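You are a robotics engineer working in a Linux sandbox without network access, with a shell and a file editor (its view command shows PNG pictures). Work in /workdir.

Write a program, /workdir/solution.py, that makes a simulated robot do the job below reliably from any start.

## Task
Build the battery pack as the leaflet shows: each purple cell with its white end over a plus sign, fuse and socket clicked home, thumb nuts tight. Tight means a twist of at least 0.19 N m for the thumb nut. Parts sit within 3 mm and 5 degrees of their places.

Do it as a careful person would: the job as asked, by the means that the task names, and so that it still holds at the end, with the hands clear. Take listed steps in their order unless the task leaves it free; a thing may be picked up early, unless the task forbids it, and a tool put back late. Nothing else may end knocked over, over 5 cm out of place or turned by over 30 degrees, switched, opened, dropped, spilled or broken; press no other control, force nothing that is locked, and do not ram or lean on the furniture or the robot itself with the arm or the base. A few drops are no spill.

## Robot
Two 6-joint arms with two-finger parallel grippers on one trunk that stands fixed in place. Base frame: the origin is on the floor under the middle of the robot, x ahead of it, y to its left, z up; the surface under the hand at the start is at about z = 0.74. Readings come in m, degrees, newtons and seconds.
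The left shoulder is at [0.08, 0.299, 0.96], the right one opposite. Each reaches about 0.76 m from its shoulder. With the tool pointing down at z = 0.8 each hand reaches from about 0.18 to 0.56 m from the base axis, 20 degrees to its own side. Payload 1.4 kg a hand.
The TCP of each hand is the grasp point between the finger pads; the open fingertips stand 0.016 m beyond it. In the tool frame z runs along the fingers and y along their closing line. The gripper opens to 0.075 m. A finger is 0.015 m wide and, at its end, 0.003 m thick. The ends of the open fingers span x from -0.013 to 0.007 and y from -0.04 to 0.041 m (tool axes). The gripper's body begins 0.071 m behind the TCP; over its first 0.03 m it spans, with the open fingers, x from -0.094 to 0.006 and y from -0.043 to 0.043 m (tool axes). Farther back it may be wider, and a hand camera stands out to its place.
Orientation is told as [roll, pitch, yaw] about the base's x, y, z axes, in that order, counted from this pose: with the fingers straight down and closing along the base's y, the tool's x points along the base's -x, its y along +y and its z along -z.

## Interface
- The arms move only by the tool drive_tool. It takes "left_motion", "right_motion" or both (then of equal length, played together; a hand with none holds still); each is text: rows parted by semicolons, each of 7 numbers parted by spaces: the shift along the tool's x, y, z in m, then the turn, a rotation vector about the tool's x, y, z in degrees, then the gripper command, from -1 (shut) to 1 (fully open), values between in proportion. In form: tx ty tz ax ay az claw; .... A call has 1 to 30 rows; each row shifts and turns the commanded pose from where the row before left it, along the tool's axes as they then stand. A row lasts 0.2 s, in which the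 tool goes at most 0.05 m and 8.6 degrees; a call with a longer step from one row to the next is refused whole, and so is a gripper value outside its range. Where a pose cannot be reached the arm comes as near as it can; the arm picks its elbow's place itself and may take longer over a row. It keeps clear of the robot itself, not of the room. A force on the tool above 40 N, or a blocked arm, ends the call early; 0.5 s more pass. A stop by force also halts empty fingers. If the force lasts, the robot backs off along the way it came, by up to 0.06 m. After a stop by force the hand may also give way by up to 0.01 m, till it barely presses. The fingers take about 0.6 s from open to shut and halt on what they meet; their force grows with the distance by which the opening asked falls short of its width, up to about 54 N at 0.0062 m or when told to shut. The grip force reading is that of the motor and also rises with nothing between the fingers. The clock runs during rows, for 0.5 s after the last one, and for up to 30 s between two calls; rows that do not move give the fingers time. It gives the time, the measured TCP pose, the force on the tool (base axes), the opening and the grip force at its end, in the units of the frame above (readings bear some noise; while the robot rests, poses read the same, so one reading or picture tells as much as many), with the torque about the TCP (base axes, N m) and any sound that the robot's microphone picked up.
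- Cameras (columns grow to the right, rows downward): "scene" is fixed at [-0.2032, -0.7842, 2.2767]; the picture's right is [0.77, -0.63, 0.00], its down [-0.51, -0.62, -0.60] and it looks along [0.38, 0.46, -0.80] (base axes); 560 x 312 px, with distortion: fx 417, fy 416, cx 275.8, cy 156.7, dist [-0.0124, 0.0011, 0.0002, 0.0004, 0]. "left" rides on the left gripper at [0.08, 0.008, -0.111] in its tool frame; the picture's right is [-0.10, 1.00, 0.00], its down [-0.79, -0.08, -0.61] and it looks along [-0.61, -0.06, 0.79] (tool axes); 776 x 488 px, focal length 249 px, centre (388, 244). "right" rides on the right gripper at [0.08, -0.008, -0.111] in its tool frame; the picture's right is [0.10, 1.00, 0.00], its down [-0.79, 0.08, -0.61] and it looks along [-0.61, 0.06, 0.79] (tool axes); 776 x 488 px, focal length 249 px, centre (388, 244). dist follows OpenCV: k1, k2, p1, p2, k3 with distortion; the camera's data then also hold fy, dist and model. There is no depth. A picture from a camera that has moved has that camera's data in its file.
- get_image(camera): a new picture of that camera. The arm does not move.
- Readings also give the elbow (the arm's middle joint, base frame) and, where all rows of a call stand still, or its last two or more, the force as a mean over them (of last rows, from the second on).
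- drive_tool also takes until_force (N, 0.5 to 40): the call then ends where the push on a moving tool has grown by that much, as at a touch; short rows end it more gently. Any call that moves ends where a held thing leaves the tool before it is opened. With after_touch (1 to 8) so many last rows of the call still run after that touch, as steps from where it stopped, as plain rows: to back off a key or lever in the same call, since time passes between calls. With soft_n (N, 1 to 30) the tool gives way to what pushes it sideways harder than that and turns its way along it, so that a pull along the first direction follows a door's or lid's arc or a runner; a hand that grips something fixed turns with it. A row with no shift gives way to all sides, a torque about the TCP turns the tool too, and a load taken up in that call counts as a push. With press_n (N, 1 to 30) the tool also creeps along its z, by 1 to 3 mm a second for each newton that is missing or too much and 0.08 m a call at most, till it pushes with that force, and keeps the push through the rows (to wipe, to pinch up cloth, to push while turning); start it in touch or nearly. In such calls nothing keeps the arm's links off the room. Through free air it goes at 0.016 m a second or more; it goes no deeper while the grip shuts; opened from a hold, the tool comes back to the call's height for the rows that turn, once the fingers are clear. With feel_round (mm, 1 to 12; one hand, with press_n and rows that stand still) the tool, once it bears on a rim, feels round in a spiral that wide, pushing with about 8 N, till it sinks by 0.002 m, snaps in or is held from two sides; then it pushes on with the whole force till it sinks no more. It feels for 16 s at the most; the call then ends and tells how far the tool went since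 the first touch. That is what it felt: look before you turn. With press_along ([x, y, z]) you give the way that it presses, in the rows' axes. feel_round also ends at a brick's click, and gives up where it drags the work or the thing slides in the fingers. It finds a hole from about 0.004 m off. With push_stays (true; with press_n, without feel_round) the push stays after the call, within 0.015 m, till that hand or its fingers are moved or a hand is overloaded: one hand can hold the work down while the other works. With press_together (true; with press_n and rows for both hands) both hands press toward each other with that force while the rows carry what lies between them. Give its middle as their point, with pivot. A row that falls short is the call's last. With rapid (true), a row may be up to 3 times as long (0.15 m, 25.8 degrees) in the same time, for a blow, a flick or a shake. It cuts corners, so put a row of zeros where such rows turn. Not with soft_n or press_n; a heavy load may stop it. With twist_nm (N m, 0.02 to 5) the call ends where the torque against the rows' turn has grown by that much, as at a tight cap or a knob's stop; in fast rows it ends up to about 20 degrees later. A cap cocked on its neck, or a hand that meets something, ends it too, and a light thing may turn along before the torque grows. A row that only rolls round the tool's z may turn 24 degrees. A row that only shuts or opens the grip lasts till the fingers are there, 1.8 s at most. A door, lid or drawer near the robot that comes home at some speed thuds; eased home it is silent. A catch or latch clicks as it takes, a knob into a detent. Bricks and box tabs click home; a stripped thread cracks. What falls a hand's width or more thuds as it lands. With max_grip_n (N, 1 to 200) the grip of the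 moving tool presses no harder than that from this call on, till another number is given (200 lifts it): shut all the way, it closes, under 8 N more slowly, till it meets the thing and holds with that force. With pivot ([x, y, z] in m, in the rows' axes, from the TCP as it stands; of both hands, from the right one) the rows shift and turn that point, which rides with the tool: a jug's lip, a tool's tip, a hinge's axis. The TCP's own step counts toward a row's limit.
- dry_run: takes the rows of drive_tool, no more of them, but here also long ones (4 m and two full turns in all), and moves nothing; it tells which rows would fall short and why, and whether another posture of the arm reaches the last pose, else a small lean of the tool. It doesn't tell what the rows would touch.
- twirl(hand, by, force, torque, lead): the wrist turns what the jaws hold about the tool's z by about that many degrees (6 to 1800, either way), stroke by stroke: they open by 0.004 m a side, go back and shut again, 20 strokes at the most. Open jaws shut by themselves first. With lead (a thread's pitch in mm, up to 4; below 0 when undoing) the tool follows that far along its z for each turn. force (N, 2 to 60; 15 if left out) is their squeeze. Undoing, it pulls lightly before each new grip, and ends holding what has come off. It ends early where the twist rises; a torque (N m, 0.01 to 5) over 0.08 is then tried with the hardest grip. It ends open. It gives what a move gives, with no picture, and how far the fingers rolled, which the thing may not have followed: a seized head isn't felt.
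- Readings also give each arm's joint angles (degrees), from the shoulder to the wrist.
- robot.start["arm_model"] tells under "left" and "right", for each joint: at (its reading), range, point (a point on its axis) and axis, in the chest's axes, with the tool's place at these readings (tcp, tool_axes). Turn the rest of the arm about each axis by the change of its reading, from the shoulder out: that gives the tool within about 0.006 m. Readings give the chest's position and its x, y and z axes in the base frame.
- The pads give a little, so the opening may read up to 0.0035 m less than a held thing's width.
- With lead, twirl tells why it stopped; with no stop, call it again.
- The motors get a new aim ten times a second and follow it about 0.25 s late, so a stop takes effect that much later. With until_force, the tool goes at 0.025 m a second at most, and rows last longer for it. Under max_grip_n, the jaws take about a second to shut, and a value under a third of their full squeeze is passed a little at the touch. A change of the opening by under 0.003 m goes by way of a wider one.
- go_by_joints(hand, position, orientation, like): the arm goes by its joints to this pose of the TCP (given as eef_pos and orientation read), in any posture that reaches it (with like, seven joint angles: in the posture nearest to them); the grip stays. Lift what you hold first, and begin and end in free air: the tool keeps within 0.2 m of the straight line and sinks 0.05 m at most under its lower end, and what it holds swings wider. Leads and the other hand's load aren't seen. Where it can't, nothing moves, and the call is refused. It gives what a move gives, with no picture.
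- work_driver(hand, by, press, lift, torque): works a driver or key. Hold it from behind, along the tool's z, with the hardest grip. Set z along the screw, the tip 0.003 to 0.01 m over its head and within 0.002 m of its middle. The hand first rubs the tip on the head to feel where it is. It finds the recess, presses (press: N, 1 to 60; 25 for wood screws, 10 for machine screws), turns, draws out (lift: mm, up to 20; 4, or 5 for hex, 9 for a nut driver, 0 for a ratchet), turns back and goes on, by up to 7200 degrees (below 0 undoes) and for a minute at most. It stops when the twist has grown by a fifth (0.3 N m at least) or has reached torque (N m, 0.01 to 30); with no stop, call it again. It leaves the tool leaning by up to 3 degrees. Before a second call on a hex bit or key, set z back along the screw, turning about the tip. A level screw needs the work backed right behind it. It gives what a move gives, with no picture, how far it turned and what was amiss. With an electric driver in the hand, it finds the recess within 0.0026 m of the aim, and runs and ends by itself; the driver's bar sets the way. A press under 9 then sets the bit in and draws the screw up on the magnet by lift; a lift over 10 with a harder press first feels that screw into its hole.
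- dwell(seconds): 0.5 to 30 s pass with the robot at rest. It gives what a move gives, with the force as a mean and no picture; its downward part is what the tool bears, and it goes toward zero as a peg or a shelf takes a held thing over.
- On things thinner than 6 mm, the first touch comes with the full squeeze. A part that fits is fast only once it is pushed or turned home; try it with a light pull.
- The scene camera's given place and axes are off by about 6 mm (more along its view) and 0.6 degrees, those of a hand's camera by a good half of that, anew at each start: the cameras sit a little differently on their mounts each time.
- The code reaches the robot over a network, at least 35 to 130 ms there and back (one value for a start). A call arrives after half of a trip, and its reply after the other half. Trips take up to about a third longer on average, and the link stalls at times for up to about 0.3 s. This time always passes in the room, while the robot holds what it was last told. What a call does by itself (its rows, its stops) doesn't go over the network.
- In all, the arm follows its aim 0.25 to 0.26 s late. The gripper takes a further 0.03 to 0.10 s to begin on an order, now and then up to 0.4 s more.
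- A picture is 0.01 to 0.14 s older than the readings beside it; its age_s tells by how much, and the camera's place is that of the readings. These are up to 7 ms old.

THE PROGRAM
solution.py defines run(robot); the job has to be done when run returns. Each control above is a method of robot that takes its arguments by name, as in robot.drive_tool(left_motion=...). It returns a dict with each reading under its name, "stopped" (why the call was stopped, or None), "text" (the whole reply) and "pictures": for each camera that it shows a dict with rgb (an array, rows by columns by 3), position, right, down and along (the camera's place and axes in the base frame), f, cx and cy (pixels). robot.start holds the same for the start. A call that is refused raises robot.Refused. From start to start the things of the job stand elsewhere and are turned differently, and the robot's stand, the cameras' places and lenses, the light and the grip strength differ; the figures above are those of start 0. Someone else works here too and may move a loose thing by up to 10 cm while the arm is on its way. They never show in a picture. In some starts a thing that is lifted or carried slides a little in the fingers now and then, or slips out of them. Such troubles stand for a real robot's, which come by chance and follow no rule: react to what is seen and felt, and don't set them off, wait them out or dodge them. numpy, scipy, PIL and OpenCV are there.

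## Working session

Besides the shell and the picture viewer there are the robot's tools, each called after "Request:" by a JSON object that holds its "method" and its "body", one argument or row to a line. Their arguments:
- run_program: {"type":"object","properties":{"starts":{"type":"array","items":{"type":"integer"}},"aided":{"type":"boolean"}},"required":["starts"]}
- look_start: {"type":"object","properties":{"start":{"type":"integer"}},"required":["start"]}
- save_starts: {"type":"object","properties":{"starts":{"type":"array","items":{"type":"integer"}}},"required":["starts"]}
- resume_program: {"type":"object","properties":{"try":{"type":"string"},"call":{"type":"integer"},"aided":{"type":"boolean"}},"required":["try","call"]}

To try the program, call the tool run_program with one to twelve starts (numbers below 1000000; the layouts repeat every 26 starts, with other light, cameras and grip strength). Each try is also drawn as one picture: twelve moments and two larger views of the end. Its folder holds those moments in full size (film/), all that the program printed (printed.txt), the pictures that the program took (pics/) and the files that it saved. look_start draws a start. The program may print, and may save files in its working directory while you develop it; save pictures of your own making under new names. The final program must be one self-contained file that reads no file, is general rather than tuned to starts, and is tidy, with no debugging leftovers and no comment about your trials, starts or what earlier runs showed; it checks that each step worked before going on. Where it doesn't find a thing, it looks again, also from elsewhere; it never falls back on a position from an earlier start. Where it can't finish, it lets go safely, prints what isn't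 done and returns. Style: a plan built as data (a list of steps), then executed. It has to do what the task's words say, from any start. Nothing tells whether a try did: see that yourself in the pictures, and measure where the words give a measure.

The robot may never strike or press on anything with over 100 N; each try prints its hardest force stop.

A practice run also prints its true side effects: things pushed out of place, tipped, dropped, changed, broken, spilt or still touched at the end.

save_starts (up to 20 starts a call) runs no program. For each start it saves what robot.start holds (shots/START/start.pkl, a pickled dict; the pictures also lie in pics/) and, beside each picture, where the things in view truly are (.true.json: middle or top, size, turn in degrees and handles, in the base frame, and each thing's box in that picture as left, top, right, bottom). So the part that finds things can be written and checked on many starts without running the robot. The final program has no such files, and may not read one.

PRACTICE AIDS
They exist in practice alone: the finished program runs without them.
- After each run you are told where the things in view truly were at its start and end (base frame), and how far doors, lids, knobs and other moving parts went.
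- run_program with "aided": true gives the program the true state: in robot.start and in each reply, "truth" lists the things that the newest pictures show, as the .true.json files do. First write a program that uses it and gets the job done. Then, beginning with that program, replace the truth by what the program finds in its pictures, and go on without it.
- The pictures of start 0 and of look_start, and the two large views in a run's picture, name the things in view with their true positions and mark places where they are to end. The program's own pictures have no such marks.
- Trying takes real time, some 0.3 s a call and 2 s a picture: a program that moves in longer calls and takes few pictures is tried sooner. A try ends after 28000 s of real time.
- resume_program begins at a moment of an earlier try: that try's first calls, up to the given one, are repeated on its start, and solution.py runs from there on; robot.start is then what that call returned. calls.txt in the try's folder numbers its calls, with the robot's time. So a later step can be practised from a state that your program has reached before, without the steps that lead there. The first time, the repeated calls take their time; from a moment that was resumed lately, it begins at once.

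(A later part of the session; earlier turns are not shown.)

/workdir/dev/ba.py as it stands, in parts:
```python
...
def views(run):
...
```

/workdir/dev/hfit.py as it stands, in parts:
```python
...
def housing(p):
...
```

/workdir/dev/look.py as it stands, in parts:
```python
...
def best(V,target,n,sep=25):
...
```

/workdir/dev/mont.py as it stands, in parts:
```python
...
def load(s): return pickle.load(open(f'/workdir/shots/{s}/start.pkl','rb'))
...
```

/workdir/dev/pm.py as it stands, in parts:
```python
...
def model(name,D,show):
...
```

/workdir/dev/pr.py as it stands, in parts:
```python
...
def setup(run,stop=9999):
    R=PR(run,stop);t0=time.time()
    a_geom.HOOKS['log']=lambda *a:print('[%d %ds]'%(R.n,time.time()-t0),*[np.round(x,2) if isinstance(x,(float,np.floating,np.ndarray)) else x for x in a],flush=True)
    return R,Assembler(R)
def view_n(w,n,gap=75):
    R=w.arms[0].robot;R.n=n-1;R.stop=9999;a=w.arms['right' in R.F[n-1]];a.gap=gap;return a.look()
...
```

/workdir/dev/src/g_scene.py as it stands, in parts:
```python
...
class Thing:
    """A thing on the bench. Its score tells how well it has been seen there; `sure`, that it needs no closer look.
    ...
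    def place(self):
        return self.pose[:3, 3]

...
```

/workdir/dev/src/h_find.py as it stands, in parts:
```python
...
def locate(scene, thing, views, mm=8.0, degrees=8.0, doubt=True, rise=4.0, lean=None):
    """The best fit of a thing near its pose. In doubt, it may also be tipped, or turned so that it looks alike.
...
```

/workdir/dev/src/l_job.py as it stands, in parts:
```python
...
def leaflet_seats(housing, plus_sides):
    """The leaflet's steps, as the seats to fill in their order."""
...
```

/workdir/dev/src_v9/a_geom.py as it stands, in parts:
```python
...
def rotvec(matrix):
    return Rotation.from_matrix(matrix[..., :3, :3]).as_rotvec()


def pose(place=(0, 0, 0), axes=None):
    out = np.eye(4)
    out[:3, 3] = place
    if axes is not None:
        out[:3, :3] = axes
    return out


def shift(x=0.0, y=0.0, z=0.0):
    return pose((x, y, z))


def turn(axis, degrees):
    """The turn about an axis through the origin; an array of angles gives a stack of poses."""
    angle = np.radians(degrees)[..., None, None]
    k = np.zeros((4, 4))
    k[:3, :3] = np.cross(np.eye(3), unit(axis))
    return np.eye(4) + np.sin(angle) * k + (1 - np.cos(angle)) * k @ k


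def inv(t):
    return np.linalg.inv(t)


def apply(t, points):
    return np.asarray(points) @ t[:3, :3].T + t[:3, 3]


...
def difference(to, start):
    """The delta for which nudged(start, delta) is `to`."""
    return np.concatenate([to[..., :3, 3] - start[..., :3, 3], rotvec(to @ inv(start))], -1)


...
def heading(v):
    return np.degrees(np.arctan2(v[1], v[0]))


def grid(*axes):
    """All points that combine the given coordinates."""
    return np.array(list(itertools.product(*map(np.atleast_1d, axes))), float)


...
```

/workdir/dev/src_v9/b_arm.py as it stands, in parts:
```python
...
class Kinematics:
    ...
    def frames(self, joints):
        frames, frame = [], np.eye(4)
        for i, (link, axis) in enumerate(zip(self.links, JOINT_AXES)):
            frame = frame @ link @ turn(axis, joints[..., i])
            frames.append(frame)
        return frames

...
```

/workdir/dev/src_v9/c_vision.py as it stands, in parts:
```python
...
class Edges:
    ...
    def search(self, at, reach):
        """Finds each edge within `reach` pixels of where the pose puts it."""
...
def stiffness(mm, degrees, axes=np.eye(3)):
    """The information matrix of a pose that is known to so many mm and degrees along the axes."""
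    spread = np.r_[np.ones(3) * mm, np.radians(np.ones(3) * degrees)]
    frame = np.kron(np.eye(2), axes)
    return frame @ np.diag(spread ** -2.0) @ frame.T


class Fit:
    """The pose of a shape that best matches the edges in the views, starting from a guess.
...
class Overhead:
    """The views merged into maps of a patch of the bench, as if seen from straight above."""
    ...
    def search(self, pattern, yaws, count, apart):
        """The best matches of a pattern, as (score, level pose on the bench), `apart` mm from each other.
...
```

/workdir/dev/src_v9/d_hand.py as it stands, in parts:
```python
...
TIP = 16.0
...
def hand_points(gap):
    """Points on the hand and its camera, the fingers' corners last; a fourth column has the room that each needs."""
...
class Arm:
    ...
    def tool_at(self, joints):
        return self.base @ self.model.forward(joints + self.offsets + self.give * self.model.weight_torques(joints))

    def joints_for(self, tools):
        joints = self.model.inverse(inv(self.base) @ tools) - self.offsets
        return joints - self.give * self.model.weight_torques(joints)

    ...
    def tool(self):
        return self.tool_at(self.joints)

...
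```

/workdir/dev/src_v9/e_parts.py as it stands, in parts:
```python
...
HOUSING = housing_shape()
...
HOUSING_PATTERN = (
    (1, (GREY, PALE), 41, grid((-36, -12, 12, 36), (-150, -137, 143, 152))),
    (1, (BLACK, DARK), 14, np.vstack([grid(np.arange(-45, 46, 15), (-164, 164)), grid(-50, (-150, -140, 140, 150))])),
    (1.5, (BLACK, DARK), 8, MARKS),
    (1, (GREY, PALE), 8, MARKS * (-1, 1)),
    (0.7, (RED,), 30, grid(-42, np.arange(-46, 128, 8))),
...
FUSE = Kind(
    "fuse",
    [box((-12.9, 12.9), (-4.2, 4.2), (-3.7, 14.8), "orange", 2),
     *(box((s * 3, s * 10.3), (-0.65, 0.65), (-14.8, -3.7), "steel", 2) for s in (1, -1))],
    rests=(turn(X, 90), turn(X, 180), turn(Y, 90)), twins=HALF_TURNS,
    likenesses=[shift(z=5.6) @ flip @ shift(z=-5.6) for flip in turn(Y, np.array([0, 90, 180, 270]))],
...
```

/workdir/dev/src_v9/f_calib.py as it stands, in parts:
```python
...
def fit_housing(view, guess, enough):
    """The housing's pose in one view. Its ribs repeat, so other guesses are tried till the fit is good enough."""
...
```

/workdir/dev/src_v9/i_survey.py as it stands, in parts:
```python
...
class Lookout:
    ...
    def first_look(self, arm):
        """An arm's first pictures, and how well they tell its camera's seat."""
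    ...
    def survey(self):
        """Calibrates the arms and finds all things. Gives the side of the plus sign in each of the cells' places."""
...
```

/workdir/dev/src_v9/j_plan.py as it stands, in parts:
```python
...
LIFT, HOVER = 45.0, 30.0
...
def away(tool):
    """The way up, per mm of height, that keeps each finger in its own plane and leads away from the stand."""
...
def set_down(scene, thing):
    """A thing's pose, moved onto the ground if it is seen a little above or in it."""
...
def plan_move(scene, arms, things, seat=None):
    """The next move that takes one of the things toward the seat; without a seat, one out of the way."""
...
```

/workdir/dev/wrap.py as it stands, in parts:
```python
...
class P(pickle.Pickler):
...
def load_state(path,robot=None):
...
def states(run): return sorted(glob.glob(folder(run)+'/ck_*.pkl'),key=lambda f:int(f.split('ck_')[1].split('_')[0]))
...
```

```bash
cd /workdir/dev; cat > c38c.py <<'E'
from pr import *
R,w=setup(sys.argv[1],60)
a=w.arms[0];views,info=w.first_look(a)
H=shift(476,-134,2)@turn(Z,-1)
for n in [3,4,9,10,11,12]+list(range(34,43)):
    u=view_n(w,n,views[n-1].gap if n<13 else 75);W=a.model.frames(u.joints)[3];c=u.camera;best=None
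    for d in (0,-6,-12,6):
        M=W@turn(Y,d)@inv(W);f=Fit([u],HOUSING,inv(M)@H,stiffness(15,4),reaches=(9,6,4,2.5,1.5),most=300,slide=20)
        if best is None or f.share>best.share: best=f
        if f.share>.55: break
    true=H@inv(best.pose)@c;print(n,R.F[n-1][-14:],u.joints,round(best.share,2),difference(true,c)*[1,1,1,57,57,57])
E
python c38c.py 042_start38
```

```text
3 /008_left.json [-16.5  21.4  75.8  81.6   0.5  -9.3] 0.41 [ -1.9 -11.8   3.7  -1.9  -5.2   2.8]
4 /011_left.json [-23.9   4.9  98.3  84.2   1.6 -12.7] 0.67 [  4.9   0.7 -10.3  -4.5  -4.5   1.8]
9 /022_left.json [-14.7  16.   85.4  47.5  -4.7  -8.9] 0.27 [  5.  -16.3  15.6  -0.7  -7.1   0.7]
10 /025_left.json [-13.6  29.4  63.5  71.2  -2.1  -7.9] 0.24 [ 30.5 -19.   -2.1  -1.6  -5.1  -1. ]
11 /027_left.json [-36.7  55.6  17.9  91.8  -5.4 -21.7] 0.22 [ 23.7 -18.  -42.4  -9.   -9.4   0.3]
12 /029_left.json [-38.2  37.1  54.3  60.3 -11.9 -22.2] 0.18 [21.9  7.9 -8.  -2.5  3.5 -1. ]
34 /086_left.json [-25.6   8.9 106.4  15.5  24.4  22.5] 0.23 [-63.5  21.5 -24.    1.8  -1.5   2.7]
35 /088_left.json [-28.1  40.8  78.6  19.1  36.8  37.3] 0.28 [ 17.  -20.8  -6.3  -6.6  -4.1  -1.4]
36 /090_left.json [-39.1  61.1  29.9  47.2  37.6  38.8] 0.79 [ 1.1 -5.3 15.9 -5.3 -2.7 -0.7]
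37 /093_left.json [-14.   49.6  38.4  85.6  51.1  83.3] 0.34 [ 2.9 15.1 19.6 -1.5 -5.   0.3]
38 /095_left.json [-56.6  60.4  43.2  24.  -22.  -14.3] 0.59 [-0.9 -8.6 10.3 -7.  -1.2 -1.6]
39 /097_left.json [-51.1  40.8  78.   19.9 -41.5 -35.4] 0.29 [  7.8 -32.3   1.5  -3.   -3.1   4.1]
40 /100_left.json [-53.6   8.5 106.4  15.4 -29.5 -20.8] 0.32 [  4.9 -14.5   2.3  -6.6  -3.9  -0.4]
41 /102_left.json [-39.5  33.2  95.5  -3.2  -2.5   1. ] 0.27 [12.5 -9.   6.9 -5.7 -4.7 -0.4]
42 /104_left.json [-58.9  50.3  47.7  66.9 -54.9 -71. ] 0.34 [ 15.5 -17.3  25.2  -7.    3.5   1.1]
```

View /workdir/v/a.png

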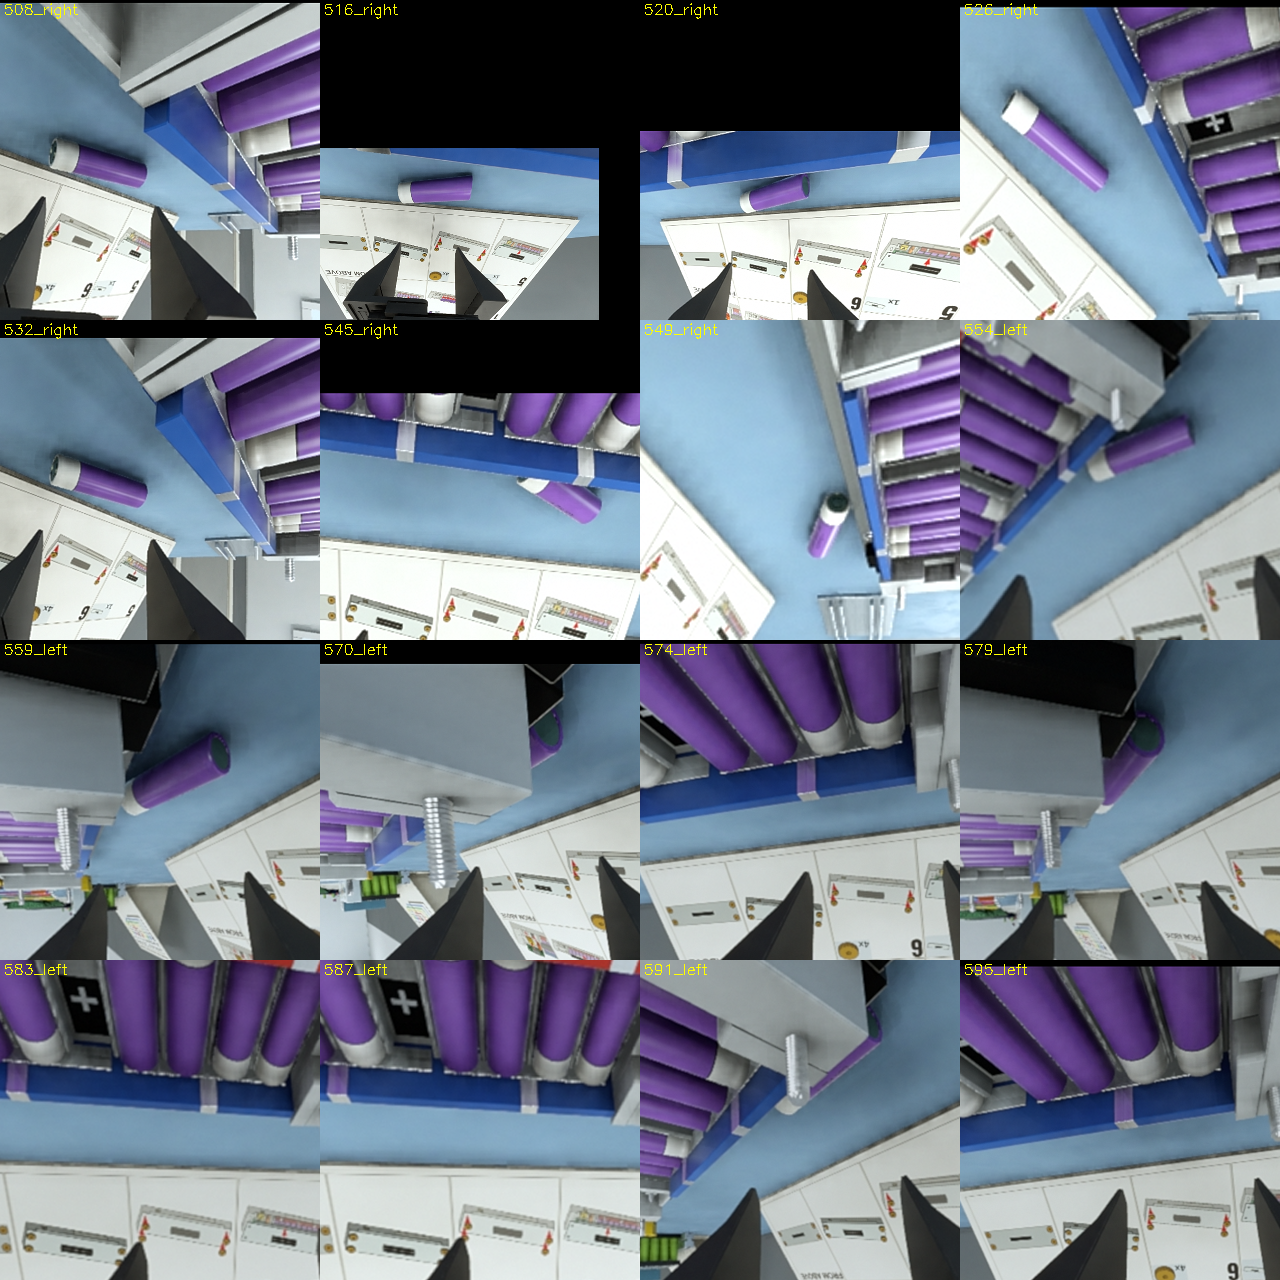

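```bash
cd /workdir/dev; cat > c30.py <<'E'
from pr import *
import i_survey
R,w=setup('042_start30',60);w.plus=w.survey();w.views=None
for a in w.arms: a.robot=None
P(open('/tmp/w30.pkl','wb')).dump(w)
for a in w.arms: a.robot=R
print([(t.kind.name,t.place.round().tolist()) for t in w.scene.things if t.place[1]<-300])
fuse=[t for t in w.scene.things if t.kind is FUSE][0]
N=[n for n in range(100,len(R.F)+1) if json.load(open(R.F[n-1]))['position'][1]<-.45]
print([R.F[n-1][-14:-11] for n in N])
for k in range(0,16,4):
    V=[view_n(w,n) for n in N[k:k+3]];f=locate(w.scene,fuse,V);print('close',f.score,f.pose[:3,3]);fuse.pose=set_down(w.scene,Thing(FUSE,f.pose))
    v=view_n(w,N[k+3],40);f=locate(w.scene,fuse,[v],4,4,False,1,.4);print('hover',f.score,f.pose[:3,3],fuse.place,v.joints,apply(v.arm.tool_at(v.joints),(0,0,TIP)))
    f=locate(w.scene,fuse,[v],8,8,False,8,.4);print('  free',f.score,f.pose[:3,3])
E
cat > c38d.py <<'E'
from pr import *
R,w=setup('042_start38',60)
a=w.arms[0];views,info=w.first_look(a)
for i in (10,9,2,11):
    u=views[i];at=Overhead([u],(300,-420),(720,320)).search(HOUSING_PATTERN,np.arange(-20,21,2),1,0)[0][1];print(i,at[:3,3],heading(at[:3,0]));e=u.camera[:3,3];out=[]
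    for tx,ty in grid((0,5,-5),(0,5,-5)):
        M=shift(*e)@turn(X,tx)@turn(Y,ty)@shift(*-e)
        p=apply(inv(M),at[:3,3]);p=e+(p-e)*e[2]/(e[2]-p[2]);g=M@pose(p,at[:3,:3])
        f=fit_housing(u,g,.6);out.append(f)
    f=max(out,key=lambda f:f.share);print([round(f.share,2) for f in out],f.pose[:3,3],np.degrees(rotvec(f.pose)))
E
(python c30.py > /tmp/30.log 2>&1 & python c38d.py; wait); cut -c1-600 /tmp/30.log; sed -n '620,700p' ../runs/042_start30/calls.txt | awk '{printf "%s %s %s; ",$1,$2,substr($4,1,3)}'; sed -n '470,530p' ../runs/042_start49/calls.txt | awk '{printf "%s %s %s; ",$1,$2,substr($4,1,3)}'
```

```text
10 [435.9 -90.    0. ] -3.9999999999959934
[0.23, 0.22, 0.22, 0.21, 0.2, 0.22, 0.19, 0.18, 0.17] [436.3 -91.5  -1.7] [ 0.2 -1.2 -3.8]
9 [ 427.9 -102.     0. ] -3.9999999999959934
[0.27, 0.35, 0.28, 0.68, 0.7, 0.38, 0.24, 0.22, 0.21] [ 437.3 -113.7  -33.1] [ 4.   5.5 -1.9]
2 [427.9 -98.    0. ] -1.9999999999979987
[0.32, 0.4, 0.26, 0.66, 0.45, 0.66, 0.2, 0.2, 0.18] [ 434.8 -116.9  -32.9] [ 4.1  4.9 -2.6]
11 [ 495.9 -138.     0. ] -1.9999999999979987
[0.79, 0.34, 0.78, 0.35, 0.26, 0.36, 0.29, 0.48, 0.17] [ 491.6 -129.9    9.5] [ 2.8 -0.8 -1.3]
[42 19s] H [ 568.3 -143.5    2. ] -0.74 [(18, 1.03, 0.71), (19, 1.25, 0.73)]
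[42 38s]     marks 0.74 [1, -3, -4, -1] 5
[42 39s] found 24 hou0.00 mat0.66 tra0.49 lid0.62 bar0.61 cel0.81 nut0.80 cel0.79 cel0.79 cel0.76 cel0.76 cel0.76 nut0.74 cel0.74 soc0.74 boa0.70 cel0.70 nut0.69 fus0.69 red0.63 blu0.61 nut0.60 rac0.00 rac0.00
[42 39s] marks [[0.75, 0.8999999761581421, 0.0, 0.0, 0.8899999856948853, 0.8700000047683716, 0.28999999165534973, 0.1899999976158142], [0.3400000035762787, 0.14000000059604645, 0.7400000095367432, 0.75, 0.3499999940395355, 0.3400000035762787, 0.6899999976158142, 0.7400000095367432]]
[('mat', [544.0, -442.0, 2.0]), ('bar', [407.0, -466.0, 7.0]), ('nut', [553.0, -413.0, 13.0]), ('nut', [508.0, -410.0, 13.0]), ('socket', [578.0, -475.0, 23.0]), ('board', [351.0, -501.0, 10.0]), ('nut', [660.0, -550.0, 5.0]), ('fuse', [596.0, -619.0, 3.0]), ('nut', [740.0, -543.0, 10.0])]
['580', '588', '743', '745', '747', '750', '758', '760', '762', '765', '773', '775', '778', '781', '789', '791', '793', '796', '804', '806', '808', '811', '819', '821', '824', '827', '835', '837', '839', '842', '850', '852', '854', '857', '865', '867', '869', '873', '881', '883', '885', '888', '896', '898', '900', '903', '911', '913', '915', '918']
close 0.8234446630010204 [ 595.  -621.3    4. ]
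hover 0.7410788872997576 [ 592.6 -619.4    4.9] [ 595.  -621.3    5.4] [-31.9  66.4  32.   41.  -15.5 -14.5] [ 614.8 -620.9   69.4]
  free 0.7447500235075724 [ 593.  -619.5    4.5]
close 0.7192704056312526 [ 592.  -619.8    5.3]
hover 0.7579334225153601 [ 592.7 -619.     4.2] [ 592.  -619.8    4.2] [-32.3  65.   34.   39.5 -15.1 -14. ] [ 613.3 -624.9   74.9]
  free 0.755397058271956 [ 592.9 -619.     4.1]
close 0.7598091200633925 [ 592.1 -619.5    5.1]
hover 0.7499035522055745 [ 593.2 -619.1    4.3] [ 592.1 -619.5    4.2] [-32.2  65.3  33.9  39.9 -14.9 -13.8] [ 611.3 -624.2   71.3]
  free 0.7473322011448331 [ 593.1 -619.1    4.4]
close 0.7552151611773994 [ 591.8 -619.7    5.1]
hover 0.7591307220233972 [ 592.5 -618.9    4. ] [ 591.8 -619.7    4.2] [-32.3  65.6  33.2  40.3 -15.1 -13.9] [ 612.1 -624.4   71.1]
  free 0.7375018588017405 [ 592.8 -618.9    3.8]
620 1335.7 dri; 621 1337.8 dri; 622 1339.7 dri; 623 1341.7 dri; 624 1341.9 get; 625 1344.1 dri; 626 1346.2 dri; 627 1348.0 dri; 628 1350.1 dri; 629 1352.2 dri; 630 1354.0 dri; 631 1355.7 dri; 632 1362.3 dri; 633 1368.2 dri; 634 1370.0 dri; 635 1371.7 dri; 636 1378.4 dri; 637 1384.2 dri; 638 1385.9 dri; 639 1387.8 dri; 640 1390.0 dri; 641 1397.0 dri; 642 1398.6 dri; 643 1400.4 dri; 644 1400.6 get; 645 1403.3 dri; 646 1405.3 dri; 647 1407.5 dri; 648 1411.5 dri; 649 1411.6 get; 650 1415.0 dri; 651 1415.1 get; 652 1419.7 dri; 653 1419.8 get; 654 1427.5 dri; 655 1429.3 dri; 656 1429.4 get; 657 1431.2 dri; 658 1433.1 dri; 659 1435.0 dri; 660 1436.0 dri; 661 1438.3 dri; 662 1441.4 dri; 663 1443.5 dri; 664 1443.6 get; 665 1445.8 dri; 666 1447.7 dri; 667 1449.3 dri; 668 1451.2 dri; 669 1453.3 dri; 670 1455.1 dri; 671 1457.0 dri; 672 1457.1 get; 673 1458.4 dri; 674 1460.7 dri; 675 1460.8 get; 676 1464.5 dri; 677 1464.6 get; 678 1469.1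 dri; 679 1469.3 get; 680 1472.0 dri; 681 1472.2 get; 682 1477.1 dri; 683 1477.3 get; 684 1480.2 dri; 685 1480.4 get; 686 1482.7 dri; 687 1482.8 get; 688 1489.3 dri; 689 1491.4 dri; 690 1491.5 get; 691 1493.2 dri; 692 1495.3 dri; 693 1497.2 dri; 694 1499.2 dri; 695 1501.1 dri; 696 1503.4 dri; 697 1505.3 dri; 698 1505.5 get; 699 1508.2 dri; 700 1508.3 get; 470 1025.6 dri; 471 1028.7 dri; 472 1031.2 dri; 473 1031.2 get; 474 1034.9 dri; 475 1035.0 get; 476 1036.6 dri; 477 1036.7 get; 478 1046.9 dri; 479 1048.9 dri; 480 1049.1 get; 481 1050.7 dri; 482 1052.7 dri; 483 1054.6 dri; 484 1056.6 dri; 485 1058.5 dri; 486 1059.8 dri; 487 1062.0 dri; 488 1063.0 dri; 489 1065.2 dri; 490 1067.2 dri; 491 1067.2 get; 492 1069.8 dri; 493 1069.9 get; 494 1071.9 dri; 495 1072.0 get; 496 1075.9 dri; 497 1075.9 get; 498 1077.5 dri; 499 1077.6 get; 500 1089.5 dri; 501 1094.3 dri; 502 1094.3 get; 503 1098.3 dri; 504 1098.4 get; 505 1102.4 dri; 506 1102.4 get; 507 1121.5 dri; 508 1123.3 dri; 509 1125.6 dri; 510 1132.3 dri; 511 1134.7 dri; 512 1135.5 go_; 513 1137.3 dri; 514 1141.5 dri; 515 1141.5 get; 516 1144.0 dri; 517 1144.0 get; 518 1147.5 dri; 519 1147.5 get; 520 1159.3 dri; 521 1159.3 get; 522 1162.1 dri; 523 1162.2 get; 524 1164.6 dri; 525 1164.7 get; 526 1171.8 dri; 527 1171.9 get; 528 1175.3 dri; 529 1175.3 get; 530 1179.2 dri; 
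```

```bash
cd /workdir/dev; cat > c30b.py <<'E'
from pr import *
R,_=setup('042_start30',60);w=load_state('/tmp/w30.pkl')
for a in w.arms: a.robot=R
fuse=[t for t in w.scene.things if t.kind is FUSE][0]
N=[n for n in range(100,len(R.F)+1) if json.load(open(R.F[n-1]))['position'][1]<-.45][2:]
seat=leaflet_seats(w.housing.pose,w.plus)[11];T=[]
for k in range(0,48,4):
    V=[view_n(w,n) for n in N[k:k+3]];f=locate(w.scene,fuse,V,doubt=k==0);fuse.pose=set_down(w.scene,Thing(FUSE,f.pose))
    if k<8:
        m=plan_move(w.scene,w.arms,[fuse],seat);tool=fuse.pose@m.turned@m.grasp;fuse.tried.append(tool);fuse.failures+=1
        print('plan',apply(tool,(0,0,TIP)),m.arm.joints_for(tool),m.arm.joints_for(shift(*HOVER*away(tool))@tool),'lowest',apply(tool,hand_points(m.opening)[:,:3])[:,2].min(),tool[:3,1])
    v=view_n(w,N[k+3],40);f=locate(w.scene,fuse,[v],4,4,False,1,.4);g=locate(w.scene,fuse,[v],8,8,False,8,.4);print('hover',round(f.score,2),fuse.place,f.pose[:3,3],g.pose[:3,3],v.joints,apply(v.arm.tool_at(v.joints),(0,0,TIP)))
    T.append(cv2.resize(v.rgb[170:370,288:488,::-1],(320,320),interpolation=cv2.INTER_CUBIC))
cv2.imwrite('/workdir/v/a.png',np.vstack([np.hstack(T[i:i+4]) for i in range(0,len(T),4)]))
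E
python c30b.py | cut -c1-300; sed -n '700,790p' ../runs/042_start30/calls.txt | awk '{printf "%s %s; ",$2,substr($4,1,3)}'; sed -n '530,580p' ../runs/042_start49/calls.txt | awk '{printf "%s %s %s; ",$1,$2,substr($4,1,3)}'; grep -h -B6 -A3 " down " ../runs/0{3[5-9],4[01]}_*/log.txt | grep -A7 "move fuse" | grep -E "move fuse|down" | cut -c1-170 | head -50
```

```text
[160 1s]   plan first 2.38 last 0.25 direct inf
[160 3s]   relay 19.84 then right 1.09 usable 39
[160 3s]   move fuse [ 593. -620.    4.] right w 26.2 open 40.2 skew 0 cost 1.45 joints [-25.  72.  33.  42.  24.  35.] [ 540. -585.    4.]
plan [ 590.4 -614.6    6.3] [-24.6  72.1  33.   42.1  24.   35.3] [-24.6  69.3  31.7  46.2  24.   35.3] lowest 2.65898551446913 [0.9 0.4 0. ]
hover 0.78 [ 592.7 -619.6    4.2] [ 591.3 -618.6    4.5] [ 591.2 -618.2    4.7] [-24.3  69.1  31.   46.4  23.6  34.7] [ 594.7 -612.8   41.4]
[164 4s]   plan first 4.36 last 0.25 direct inf
[164 5s]   relay 21.78 then right 1.12 usable 39
[164 5s]   move fuse [ 593. -620.    4.] right w 26.2 open 40.2 skew 0 cost 3.43 joints [-25.  72.  33.  42.  24.  35.] [ 540. -580.    4.]
plan [ 590.4 -614.7    6.3] [-24.6  72.   33.1  42.   23.9  35.1] [-24.6  69.2  31.8  46.1  23.9  35.2] lowest 2.6589855130834827 [0.9 0.4 0. ]
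hover 0.87 [ 592.7 -619.7    4.2] [ 592.1 -618.2    4.4] [ 592.  -617.9    4.6] [-24.6  69.2  30.5  46.3  24.   35.1] [ 595.2 -617.3   44.3]
hover 0.85 [ 592.8 -619.6    4.2] [ 591.1 -618.8    4.6] [ 590.9 -618.2    5. ] [-24.6  69.   30.9  46.1  24.   35.5] [ 594.8 -616.6   43.6]
hover 0.7 [ 592.8 -619.6    4.2] [ 593.2 -618.4    3.7] [ 593.5 -618.8    3.4] [-26.7  70.2  27.7  49.6  14.   24.4] [ 591.3 -613.7   39. ]
hover 0.78 [ 592.7 -619.6    4.2] [ 591.6 -618.2    4.4] [ 591.5 -617.9    4.6] [-24.4  68.2  32.2  45.3  24.3  35.2] [ 595.  -616.    46.7]
hover 0.84 [ 593.  -619.8    4.2] [ 591.8 -618.2    4.4] [ 591.6 -618.     4.6] [-24.4  68.6  31.7  45.8  23.9  35.6] [ 594.8 -614.3   43.7]
hover 0.75 [ 591.9 -619.5    4.2] [ 593.7 -614.9    4.3] [ 594.4 -614.7    4. ] [-37.2  69.3  31.   46.5 -33.9 -38.6] [ 589.9 -624.    47.8]
hover 0.85 [ 593.4 -618.1    4.2] [ 591.6 -618.3    4.3] [ 591.5 -618.1    4.4] [-24.3  67.4  33.8  44.1  24.1  35.6] [ 595.6 -613.6   46.9]
hover 0.86 [ 593.2 -619.7    4.2] [ 591.8 -618.2    4.3] [ 591.6 -617.8    4.6] [-24.5  70.1  29.2  46.5  24.2  35.1] [ 597.5 -618.2   42.4]
hover 0.76 [ 592.8 -619.8    4.2] [ 595.7 -614.7    5.1] [ 594.8 -615.1    5.7] [-36.1  78.4  12.1  61.  -29.8 -39.4] [ 589.  -623.1   38.1]
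hover 0.79 [ 593.3 -618.6    4.2] [ 591.2 -618.2    4.3] [ 591.1 -617.9    4.5] [-24.5  69.3  30.2  46.6  23.8  35.5] [ 596.1 -615.7   43.8]
hover 0.76 [ 592.4 -619.6    4.2] [ 593.4 -615.2    4.6] [ 593.1 -615.2    4.8] [-37.3  69.7  30.6  46.4 -33.9 -38.6] [ 590.5 -624.2   46.3]
1508.3 get; 1510.6 dri; 1510.7 get; 1517.0 dri; 1519.1 dri; 1519.2 get; 1521.0 dri; 1523.1 dri; 1524.9 dri; 1527.0 dri; 1528.9 dri; 1531.2 dri; 1533.2 dri; 1533.3 get; 1536.0 dri; 1536.2 get; 1538.4 dri; 1538.6 get; 1544.5 dri; 1546.6 dri; 1546.7 get; 1548.4 dri; 1550.5 dri; 1552.4 dri; 1554.5 dri; 1556.4 dri; 1558.6 dri; 1560.5 dri; 1560.7 get; 1563.4 dri; 1563.5 get; 1565.8 dri; 1566.0 get; 1572.9 dri; 1575.1 dri; 1575.2 get; 1576.9 dri; 1579.0 dri; 1580.8 dri; 1582.9 dri; 1584.8 dri; 1587.2 dri; 1588.9 dri; 1589.0 get; 1591.8 dri; 1591.9 get; 1594.2 dri; 1594.3 get; 1600.3 dri; 1602.4 dri; 1602.5 get; 1604.2 dri; 1606.3 dri; 1608.3 dri; 1610.4 dri; 1612.2 dri; 1614.5 dri; 1616.4 dri; 1616.6 get; 1619.4 dri; 1619.5 get; 1621.8 dri; 1622.0 get; 1627.5 dri; 1629.6 dri; 1629.8 get; 1631.5 dri; 1633.5 dri; 1635.4 dri; 1637.4 dri; 1639.3 dri; 1641.8 dri; 1643.7 dri; 1643.8 get; 1646.7 dri; 1646.8 get; 1649.3 dri; 1649.5 get; 1654.0 dri; 1656.0 dri; 1656.2 get; 1657.9 dri; 1660.0 dri; 1661.8 dri; 1663.9 dri; 1665.8 dri; 1668.0 dri; 1670.3 dri; 1670.5 get; 1673.1 dri; 1673.3 get; 530 1179.2 dri; 531 1179.2 get; 532 1183.0 dri; 533 1183.1 get; 534 1186.9 dri; 535 1187.0 get; 536 1200.0 dri; 537 1200.1 get; 538 1202.9 dri; 539 1203.0 get; 540 1204.8 dri; 541 1204.8 get; 542 1214.3 dri; 543 1214.3 get; 544 1216.6 dri; 545 1216.7 get; 546 1218.7 dri; 547 1218.8 get; 548 1220.8 dri; 549 1220.8 get; 550 1223.4 dri; 551 1223.5 get; 552 1225.5 dri; 553 1225.5 get; 554 1227.6 dri; 555 1227.7 get; 556 1229.9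 dri; 557 1230.0 get; 558 1232.6 dri; 559 1232.7 get; 560 1234.9 dri; 561 1234.9 get; 562 1236.9 dri; 563 1237.0 get; 564 1239.0 dri; 565 1239.0 get; 566 1243.7 dri; 567 1245.8 dri; 568 1245.9 get; 569 1248.1 dri; 570 1248.1 get; 571 1250.2 dri; 572 1250.2 get; 573 1252.2 dri; 574 1252.3 get; 575 1254.9 dri; 576 1255.0 get; 577 1257.0 dri; 578 1257.0 get; 579 1259.0 dri; 580 1259.1 get; 95   move fuse [ 461. -534.   24.] right w 8.40 open 22.40 skew 0 cost 0.00 joints [-25.  65.  37.  78.   1. -32.] direct
101     down [ 0.9 -1.6  1.2 -0.  -0.1  0. ] [ 0.9 -1.   1.2]
125   move fuse [ 466. -496.   15.] right w 26.20 open 40.20 skew 0 cost 0.68 joints [-18.  45.  79.  45.  26.  63.] direct
131     down [0.7 0.1 0.4 0.1 0.1 0.3] [-1.2  0.1  1. ]
223   move fuse [ 549. -293.    4.] right w 26.20 open 31.20 skew 0 cost 3.22 joints [-13.  59.  69.  45. -35. 103.] [ 290. -530.    4.]
232     down [-0.1  0.6  0.2  0.1 -0.   0.3] [-2.1 -0.4  1.2]
240   move fuse [ 290. -530.    4.] right w 26.20 open 40.20 skew 0 cost 6.20 joints [-24.  25. 136. -12.  40.  45.] direct
246     down [ 0.5 -0.2  0.5  0.  -0.1 -0.2] [-0.3 -0.7  1.3]
384   move fuse [ 320. -240.    4.] right w 26.20 open 40.20 skew 0 cost 5.44 joints [-11.  22. 138.   7. -50. -73.] direct
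390     down [-1.3  0.5  0.4  0.3  0.3 -0.2] [-2.8 -0.9  6.2]
501   move fuse [ 525. -255.    4.] right w 26.20 open 40.20 skew 0 cost 8.29 joints [ -8.  53.  75.  43. -51. -78.] direct
507     down [-1.5  0.8  0.5  0.5  0.3  0.1] [-2.6 -0.8  5.4]
641   move fuse [ 325. -245.    4.] right w 26.20 open 40.20 skew 0 cost 7.23 joints [ -12.   30.  120.   39.  -51. -101.] direct
647     down [ 0.1  0.3  0.1 -0.1 -0.6  0.3] [ 0.1 -1.5  4.9]
94   move fuse [ 620. -322.   10.] right w 26.20 open 31.20 skew 0 cost 1.40 joints [ -3.  71.  27.  66. -13. -51.] [ 405. -360.    4.]
102     down [ 0.2 -0.5  1.1  0.1 -0.2  0.1] [3.  0.  0.6]
126   move fuse [ 527. -333.   10.] right w 26.20 open 40.20 skew 0 cost 0.02 joints [-5. 57. 54. 61.  5. 21.] [ 335. -230.    4.]
132     down [-0.6  0.3 -1.  -0.  -0.   0.1] [-1.3 -0.5  1.3]
140   move fuse [ 335. -230.    4.] right w 26.20 open 40.20 skew 0 cost 1.88 joints [ 48.  35. 121.  31.  36. -76.] direct
146     down [ 0.7  0.6 -0.5 -0.1  0.2 -0. ] [ 0.  -0.5  1.2]
95   move fuse [ 574. -278.   22.] right w 8.40 open 22.40 skew 0 cost 0.05 joints [ 3. 61. 42. 64.  2. -0.] direct
103     down [ 0.1  0.   0.4 -0.   0.  -0.1] [-4.1 -1.1  0.6]
127   move fuse [ 692. -214.    4.] right w 26.20 open 40.20 skew 0 cost 2.82 joints [  1.  74.  31.  39. -32. -37.] [ 530. -430.    4.]
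133     down [-0.4 -0.5  0.3  0.2  0.   0. ] [-1.9 -0.5  1.2]
141   move fuse [ 530. -430.    4.] right w 26.20 open 40.20 skew 0 cost 6.90 joints [ -31.   69.   42.   83.  -48. -108.] direct
148     down [-0.7  0.4  0.6  0.2  0.5 -0.2] [-1.4  0.7  1.4]
277   move fuse [ 420. -175.    4.] right w 26.20 open 40.20 skew 0 cost 7.45 joints [ 16.  28. 142. -41.  -7.  -5.] direct
283     down [ 0.1  0.5  0.5  0.1 -0.1 -0. ] [-0.4 -0.1  2.2]
418   move fuse [ 410. -190.    4.] right w 26.20 open 40.20 skew 0 cost 6.97 joints [ 32.  26. 136. -22.  35.  38.] direct
424     down [-1.1 -0.4 -0.5  0.1  0.  -0.2] [ 0.1 -0.5  1.7]
524   move fuse [ 420. -180.    4.] right w 26.20 open 40.20 skew 0 cost 11.07 joints [ 24.  28. 141. -40.  12.  12.] direct
530     down [-1.2  0.1 -0.2 -0.1  0.1  0.1] [-0.7 -0.1  2.2]
655   move fuse [ 420. -170.    4.] right w 26.20 open 40.20 skew 0 cost 10.41 joints [ 22.  28. 141. -41.   5.   5.] direct
661     down [ 0.3  0.7  0.   0.1 -0.3 -0.4] [-0.9  0.3  2.5]
95   move fuse [ 466. -320.   10.] right w 26.20 open 35.20 skew 0 cost 0.91 joints [-24.  50.  86.  48. -34.  82.] direct
104     down [-0.2 -0.4 -0.3  0.   0.1  0. ] [0.2 0.7 1. ]
128   move fuse [ 455. -119.   28.] right w 30.00 open 35.00 skew 0.00 cost 2.24 joints [33. 36. 91. 32. 24. 40.] [ 360. -340.   13.]
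136     down [ 0.7  1.   1.   0.2 -0.  -0. ] [0.3 0.6 1. ]
160   move fuse [ 564. -207.   13.] right w 8.40 open 22.40 skew 0 cost 2.36 joints [12. 46. 81. 22.  4.  6.] [ 355. -355.   13.]
166     down [ 0.1 -0.5 -0.3  0.2 -0.1  0.1] [-2.3 -0.2  1. ]
174   move fuse [ 355. -355.   13.] right w 8.40 open 22.40 skew 0 cost 1.12 joints [ 21.  42. 110.  40.  39. -69.] direct
180     down [ 0.3  0.3  0.3 -0.1 -0.1  0.1] [-0.4 -0.5  1.1]
94   move fuse [ 437. -274.   10.] right w 30.00 open 44.00 skew 0 cost 0.00 joints [  9.  41.  87.  51.  -0. -54.] [ 295. -360.    4.]
100     down [ 0.1  0.2  0.5 -0.1 -0.2  0. ] [-0.2 -0.4  1.3]
124   move fuse [ 310. -354.    4.] right w 26.20 open 40.20 skew 0 cost 1.88 joints [-41.  44. 103.  55. -27.  53.] direct
130     down [-0.1 -0.6  1.1  0.2 -0.1  0.1] [-0.4  0.   2.4]
94   move fuse [ 477. -485.   10.] right w 26.20 open 40.20 skew 0 cost 0.13 joints [-30.  56.  57.  64.  -0.  53.] [ 575. -435.    4.]
100     down [-0.2  0.7 -0.5  0.2 -0.   0. ] [-3.4  2.4  1. ]
108   move fuse [ 575. -435.    4.] right w 26.20 open 40.20 skew 0 cost 4.21 joints [-29.  72.  35.  73. -51. -94.] direct
114     down [ 0.5  0.1  0.  -0.1 -0.1 -0. ] [ 0.3 -2.3  2.9]
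```

```bash
cd /workdir/dev; cat > lg2.py <<'E'
from pr import *
for run in sorted(glob.glob('/workdir/runs/0[34][0189]_*')):
    S=states(run)
    if len(S)<8 or run[-11:-8]<'038' and run[-10:-7]<'038': continue
    try: L=np.array([[a.lag for a in load_state(s).arms] for s in S[2::2]])
    except Exception as e: continue
    print(run[-11:],'R mean',L[:,1].mean(0),'max',np.abs(L[:,1]).max(0),'L max',np.abs(L[:,0]).max(0))
E
timeout 60 python lg2.py; sed -n 400,548p src/k_handle.py; sed -n 1,204p src/g_scene.py | grep -n "def viewpoints" -A28
```

```text
031_start10 R mean [ 0.  -0.2  0.5 -0.8 -0.1  0.1] max [0.4 0.6 1.  1.4 0.8 0.3] L max [0.2 0.6 0.9 0.5 0.6 0.5]
031_start12 R mean [ 0.1 -0.9  0.4  0.4  0.   0.2] max [0.2 1.7 0.9 0.9 0.2 0.5] L max [0.3 0.6 2.1 0.9 0.3 0.1]
039_start15 R mean [ 0.1  0.2 -0.3  0.2  0.1  0. ] max [0.1 0.6 1.1 0.6 0.6 0.3] L max [0.2 0.8 1.6 0.5 0.5 0.5]
039_start19 R mean [-0.1 -0.2  0.4 -0.2  0.  -0.1] max [0.2 0.6 1.  0.7 0.6 0.4] L max [0.1 0.5 0.5 0.6 0.3 0.4]
039_start21 R mean [ 0.   0.  -0.1 -0.  -0.  -0. ] max [0.  0.2 0.2 0.2 0.6 0.2] L max [0.1 0.4 1.  0.9 0.4 0.2]
039_start22 R mean [-0.1  0.1 -0.6  0.4 -0.2  0. ] max [0.2 0.8 1.6 1.6 0.9 0.6] L max [0.4 1.4 1.6 1.4 0.4 0.5]
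039_start24 R mean [ 0.  -0.1  0.   0.1 -0.  -0.2] max [0.1 0.7 1.1 0.9 0.5 0.6] L max [0.2 0.2 0.4 0.9 0.3 0.5]
039_start25 R mean [ 0.1  0.  -0.3  0.2  0.1 -0. ] max [0.2 0.4 1.1 0.7 0.3 0.6] L max [0.1 0.8 0.9 0.9 0.2 0.2]
041_start29 R mean [ 0.1 -0.2  0.2 -0.2 -0.1  0.1] max [0.1 0.5 0.6 0.8 0.4 0.1] L max [0.3 0.6 1.2 0.9 0.5 0.3]
041_start31 R mean [ 0.  -0.1 -0.  -0.   0.  -0.1] max [0.1 0.3 1.1 0.7 0.4 0.4] L max [0.4 1.1 1.1 0.6 0.2 0.2]
041_start32 R mean [ 0.   0.1 -0.1 -0.1  0.1 -0.1] max [0.1 0.7 1.  0.9 0.5 0.4] L max [0.3 0.9 1.  0.7 0.7 0.5]
041_start33 R mean [ 0.   0.1 -0.2  0.2 -0.1  0.1] max [0.1 0.7 1.4 1.1 0.3 0.3] L max [0.3 0.2 0.5 0.9 0.2 0.4]
041_start34 R mean [-0.1 -0.2  0.2 -0.1 -0.  -0.2] max [0.4 0.7 1.  0.5 0.6 0.6] L max [0.1 0.4 0.4 0.4 0.2 0.2]
041_start35 R mean [ 0.  -0.1  0.3 -0.3  0.1 -0. ] max [0.1 0.4 0.8 0.8 0.7 0.7] L max [0.2 0.7 0.8 0.5 0.5 0.3]
        """Bears down lightly on what the load has met, and moves it round in widening loops."""
        load, arm = self.load, self.load.arm
        tool, middle = arm.meant, load.pose[:3, 3]
        tool[2, 3] = arm.tool[2, 3] - depth
        k = np.arange(56)
        size = np.minimum(1, np.minimum((k + 4) / 40, (55 - k) / 6))
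        tools = [shift(*middle + reach * s * np.array([np.cos(a), np.sin(a), 0])) @ turn(Z, degrees * s * np.sin(0.43 * a))
                 @ shift(*-middle) @ tool for s, a in zip(size, k * np.pi / 4)]
        arm.glide(tool)
        arm.play(arm.model.clip(arm.joints_for(np.array(tools))))
        log("    wiggle", arm.tool[2, 3] - tool[2, 3] - depth, arm.force)  # dev

    def lower(self, at, step=11.0, give=4.0):
        """Lowers the load toward a pose in steps, but stops once it is held up. Gives by how much the hand stays above."""
        arm = self.load.arm
        tool = arm.error @ at @ self.load.grasp
        drop = arm.meant[2, 3] - tool[2, 3]
        for rest in np.linspace(drop, 0, int(max(drop, 0) / step) + 2)[1:]:
            free = arm.glide(shift(z=rest) @ tool, 5, until_force=GUARD_N)
            log("    down", rest, difference(arm.tool, shift(z=rest) @ tool) * [1, 1, 1, 57, 57, 57], arm.force)  # dev
            if not free or arm.tool[2, 3] > tool[2, 3] + rest + give:
                break
        self.load.check()
        return arm.tool[2, 3] - tool[2, 3]

    @staticmethod
    def is_in(seat, release, now):
        """Whether a part in a pose is past all that could hold it up, or as low as it should be let go."""
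        corners = seat.kind.body.corners
        rise, drop = ((apply(at, corners) - apply(seat.home(at), corners))[:, 2] for at in (now, release))
        log("  inserted", rise.max(), drop.max(), difference(now, release) * [1, 1, 1, 57, 57, 57])  # dev
        aside = spread(now, same_way_round(seat.kind, release, now), corners)[0]
        return (rise < np.maximum(seat.throat, drop.clip(0) + seat.jam - 1) + seat.lenience).all() and aside < 5 + seat.kind.size.max() / 70

    def work_in(self, seat, stops, release):
        """Takes the lined-up load down its way, and wiggles it where it is held up. Tells whether it got in."""
        reaches = list(seat.wiggles)
        for left, stop in zip(range(len(stops))[::-1], stops):
            while (self.lower(stop) > (6.5 if left else seat.jam) + seat.lenience
                   or not (left or self.is_in(seat, release, self.measure_load(seat)))):
                if not reaches:
                    return False
                reach = reaches.pop(0)
                self.wiggle(reach, min(reach * 90 / seat.kind.size.max(), 4))
        return True

    def peck(self, seat, at):
        """Taps the load down at spots ever farther round a pose, till it sinks below where it was held up before."""
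        load, arm = self.load, self.load.arm
        tool, last = arm.error @ at @ load.grasp, arm.meant
        tool[2, 3] = last[2, 3] = load.held_up
        for k in range(PECKS):
            spot = shift(*seat.axes @ (np.cos(2.4 * k), np.sin(2.4 * k) / (3 if seat.slim else 1), 0) * 0.8 * np.sqrt(k)) @ tool
            tools = [shift(z=z) @ last for z in (1, 4)] + [shift(z=z) @ spot for z in (4, 4, 2, -0.5, -3, -5)]
            free, last = arm.play(arm.model.clip(arm.joints_for(np.array(tools)))), spot
            log("    peck", k, difference(arm.tool, tool)[:3], arm.force)  # dev
            if not free or arm.tool[2, 3] < load.held_up - 2:
                break
        load.check()

    def feel_in(self, seat, stops, release):
        """Lets the lined-up load find its way in by touch, and pushes it home. Tells whether it got in.

        A part that snaps is caught by springs well before it clicks; from there on a pull would lift the housing.
        If it sinks all the way with no click, it has slid off beside a slim holder, and the aim has to shift."""
        load, arm = self.load, self.load.arm
        if load.held_up is None:
            self.lower(stops[-1], 4.0, 2.2)
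        else:
            self.peck(seat, stops[-1])
        load.held_up = arm.tool[2, 3]
        arm.bear_down(seat.push, feel_round=min(4 + 2 * len(seat.failed), 4 if seat.slim else 9))
        log("    felt", int(load.clicked), arm.force)  # dev
        now = self.measure_load(seat)
        for force in (MOST_PRESS_N, HARD_PUSH_N) if seat.snaps else ():
            if load.clicked or not self.is_in(seat, release, now) or now[2, 3] < seat.place[2] + 1.5:
                break
            arm.bear_down(force)
            log("    pushed", int(load.clicked), arm.force)  # dev
            now = self.measure_load(seat)
        if seat.snaps and load.clicked:
            return True
        if seat.slim and now[2, 3] < seat.place[2] + 3:
            across = seat.axes[:, 1]
            load.held_up, load.aside = None, load.aside - 2.5 * across * np.sign(across @ (now - stops[-1])[:3, 3])
            log("  beside", difference(now, stops[-1])[:3], load.aside)  # dev
            return False
        return self.is_in(seat, release, now)

    def insert(self, seat):
        """Brings the load into its seat and lets it go.

        The camera tells least along its line of sight, so a way straight down that has failed is tried to either side on that."""
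        arm = self.load.arm
        for _ in range(4 if seat.push else 3):
            way, release, opening = self.line_up(seat)
            stops = seat.stops(release, way)
            if way is seat.ways[-1]:
                sight = unit(((arm.tool @ arm.mount)[:3, 3] - self.load.pose[:3, 3]) * [1, 1, 0])
                stops = shift(*self.load.aside if seat.slim else sight * (0, 0, 2.5, -2.5)[seat.failed.count(way) % 4]) @ stops
                self.settle(arm, arm.error @ stops[0] @ self.load.grasp, self.load.corners, 0.7 + seat.kind.size.max() / 300)
            if (self.feel_in if seat.push else self.work_in)(seat, stops[1:], release):
                shove = -seat.righting * release[:3, 2] @ seat.axes[:, 0]
                return self.let_go(opening, seat.axes @ (shove, 0, 0.35 * shove) if shove > 1 else None)
            seat.failed.append(way)
            self.back_off(arm, seat.entry)
        raise Trouble("the %s does not go in" % seat.name)

    # ------------------------------------------------------------ pressing and screwing

    def lay_fingers_on(self, thing, spot, doubt=0.0):
        """Lays the shut fingertips on a thing's top above a spot in it, or `doubt` higher. Gives the arm, and its pose on the top."""
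        eye, tips = inv(thing.pose) @ shift(*spot + 100 * Z), fingertip_grasps()
        top = shift(*spot + Z * (100 - min(thing.kind.body.cast(eye[:3, 3], -eye[None, :3, 2])[0][0], 100)))
        cost, a, g = best_grasp(Station(self.scene, self.arms, tips, [top], [0], (0.1,), [thing], leeway=1.0))
        if cost == np.inf:
            raise Trouble("no finger gets at the %s" % thing.kind.name)
        arm, tool = self.arms[a], top @ tips.tools[g]
        log("  touch", arm.side, cost, arm.joints_for(tool).round())  # dev
        self.hover(arm, shift(z=doubt + 20) @ tool, 0)
        if self.over_housing(spot) and not doubt:
            self.sight_housing(arm)
            self.settle(arm, shift(z=8) @ arm.error @ tool, [TIP * Z], 1.0)
        arm.glide(shift(z=doubt) @ arm.error @ tool, 4, until_force=GUARD_N)
        return arm, arm.error @ tool

    def press(self, thing, force):
        """Presses a part down: in its middle, or toward its higher end."""
        size = thing.kind.size
        spots = apply(thing.pose, np.outer((0, -0.27, 0.27), size * (size > 50) * (size == size.max())))
        arm, tool = self.lay_fingers_on(thing, spots[(spots[:, 2] + (1, 0, 0)).argmax()])
        arm.bear_down(force)
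        log("  pressed", difference(arm.tool, tool)[:3], arm.force)  # dev
        self.back_off(arm)

    def press_end(self, lid, spot):
        """Presses an end of the lid down, and rubs it to and fro if it stays high. Tells whether the fingers feel it down."""
        arm, tool = self.lay_fingers_on(lid, apply(lid.pose, spot), 16)
        angles = np.linspace(0, 2 * np.pi, 30)
        loop = np.c_[np.sin(angles), 0.4 * np.sin(3 * angles), 0 * angles] @ lid.pose[:3, :3].T
        for force, reach in ((8, 0), (12, 7), (12, 11)):
            arm.bear_down(force, reach * loop[:30 if reach else 10])
            log("  end", reach, difference(arm.tool, tool)[:3], arm.force)  # dev
            rise = arm.tool[2, 3] - tool[2, 3]
            if rise < 2.5:
                break
        self.back_off(arm)
        return -8 < rise < 2.5

194:    def viewpoints(self, arm, target, spots):
195-        """Free joint poses in which the target lies at one of the spots of the tool's frame."""
196-        bearing = heading(target - arm.model.foot)
197-        turns = np.array([tool_pose(target, bearing + yaw, forward)
198-                          for yaw in range(-100, 101, 20) for forward in (-32, -15, 0, 15, 30, 42, 54)])
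199-        tools = np.concatenate([turns @ shift(*-np.array(spot, float)) for spot in spots])
200-        joints = arm.joints_for(tools)
201-        good = np.flatnonzero((arm.model.slack(joints) > 5) & (self.wrist_room(arm, joints) > 5) & (stand_room(arm, joints) > 10)
202-                              & (behind_stand((tools @ arm.mount)[:, :3, 3], target) < -10))
203-        good = good[self.clearance(tools[good], hand_points(FULL_GAP), floor=TALLEST_PART - 18) >= 14]
204-        return joints[good], tools[good] @ arm.mount
```

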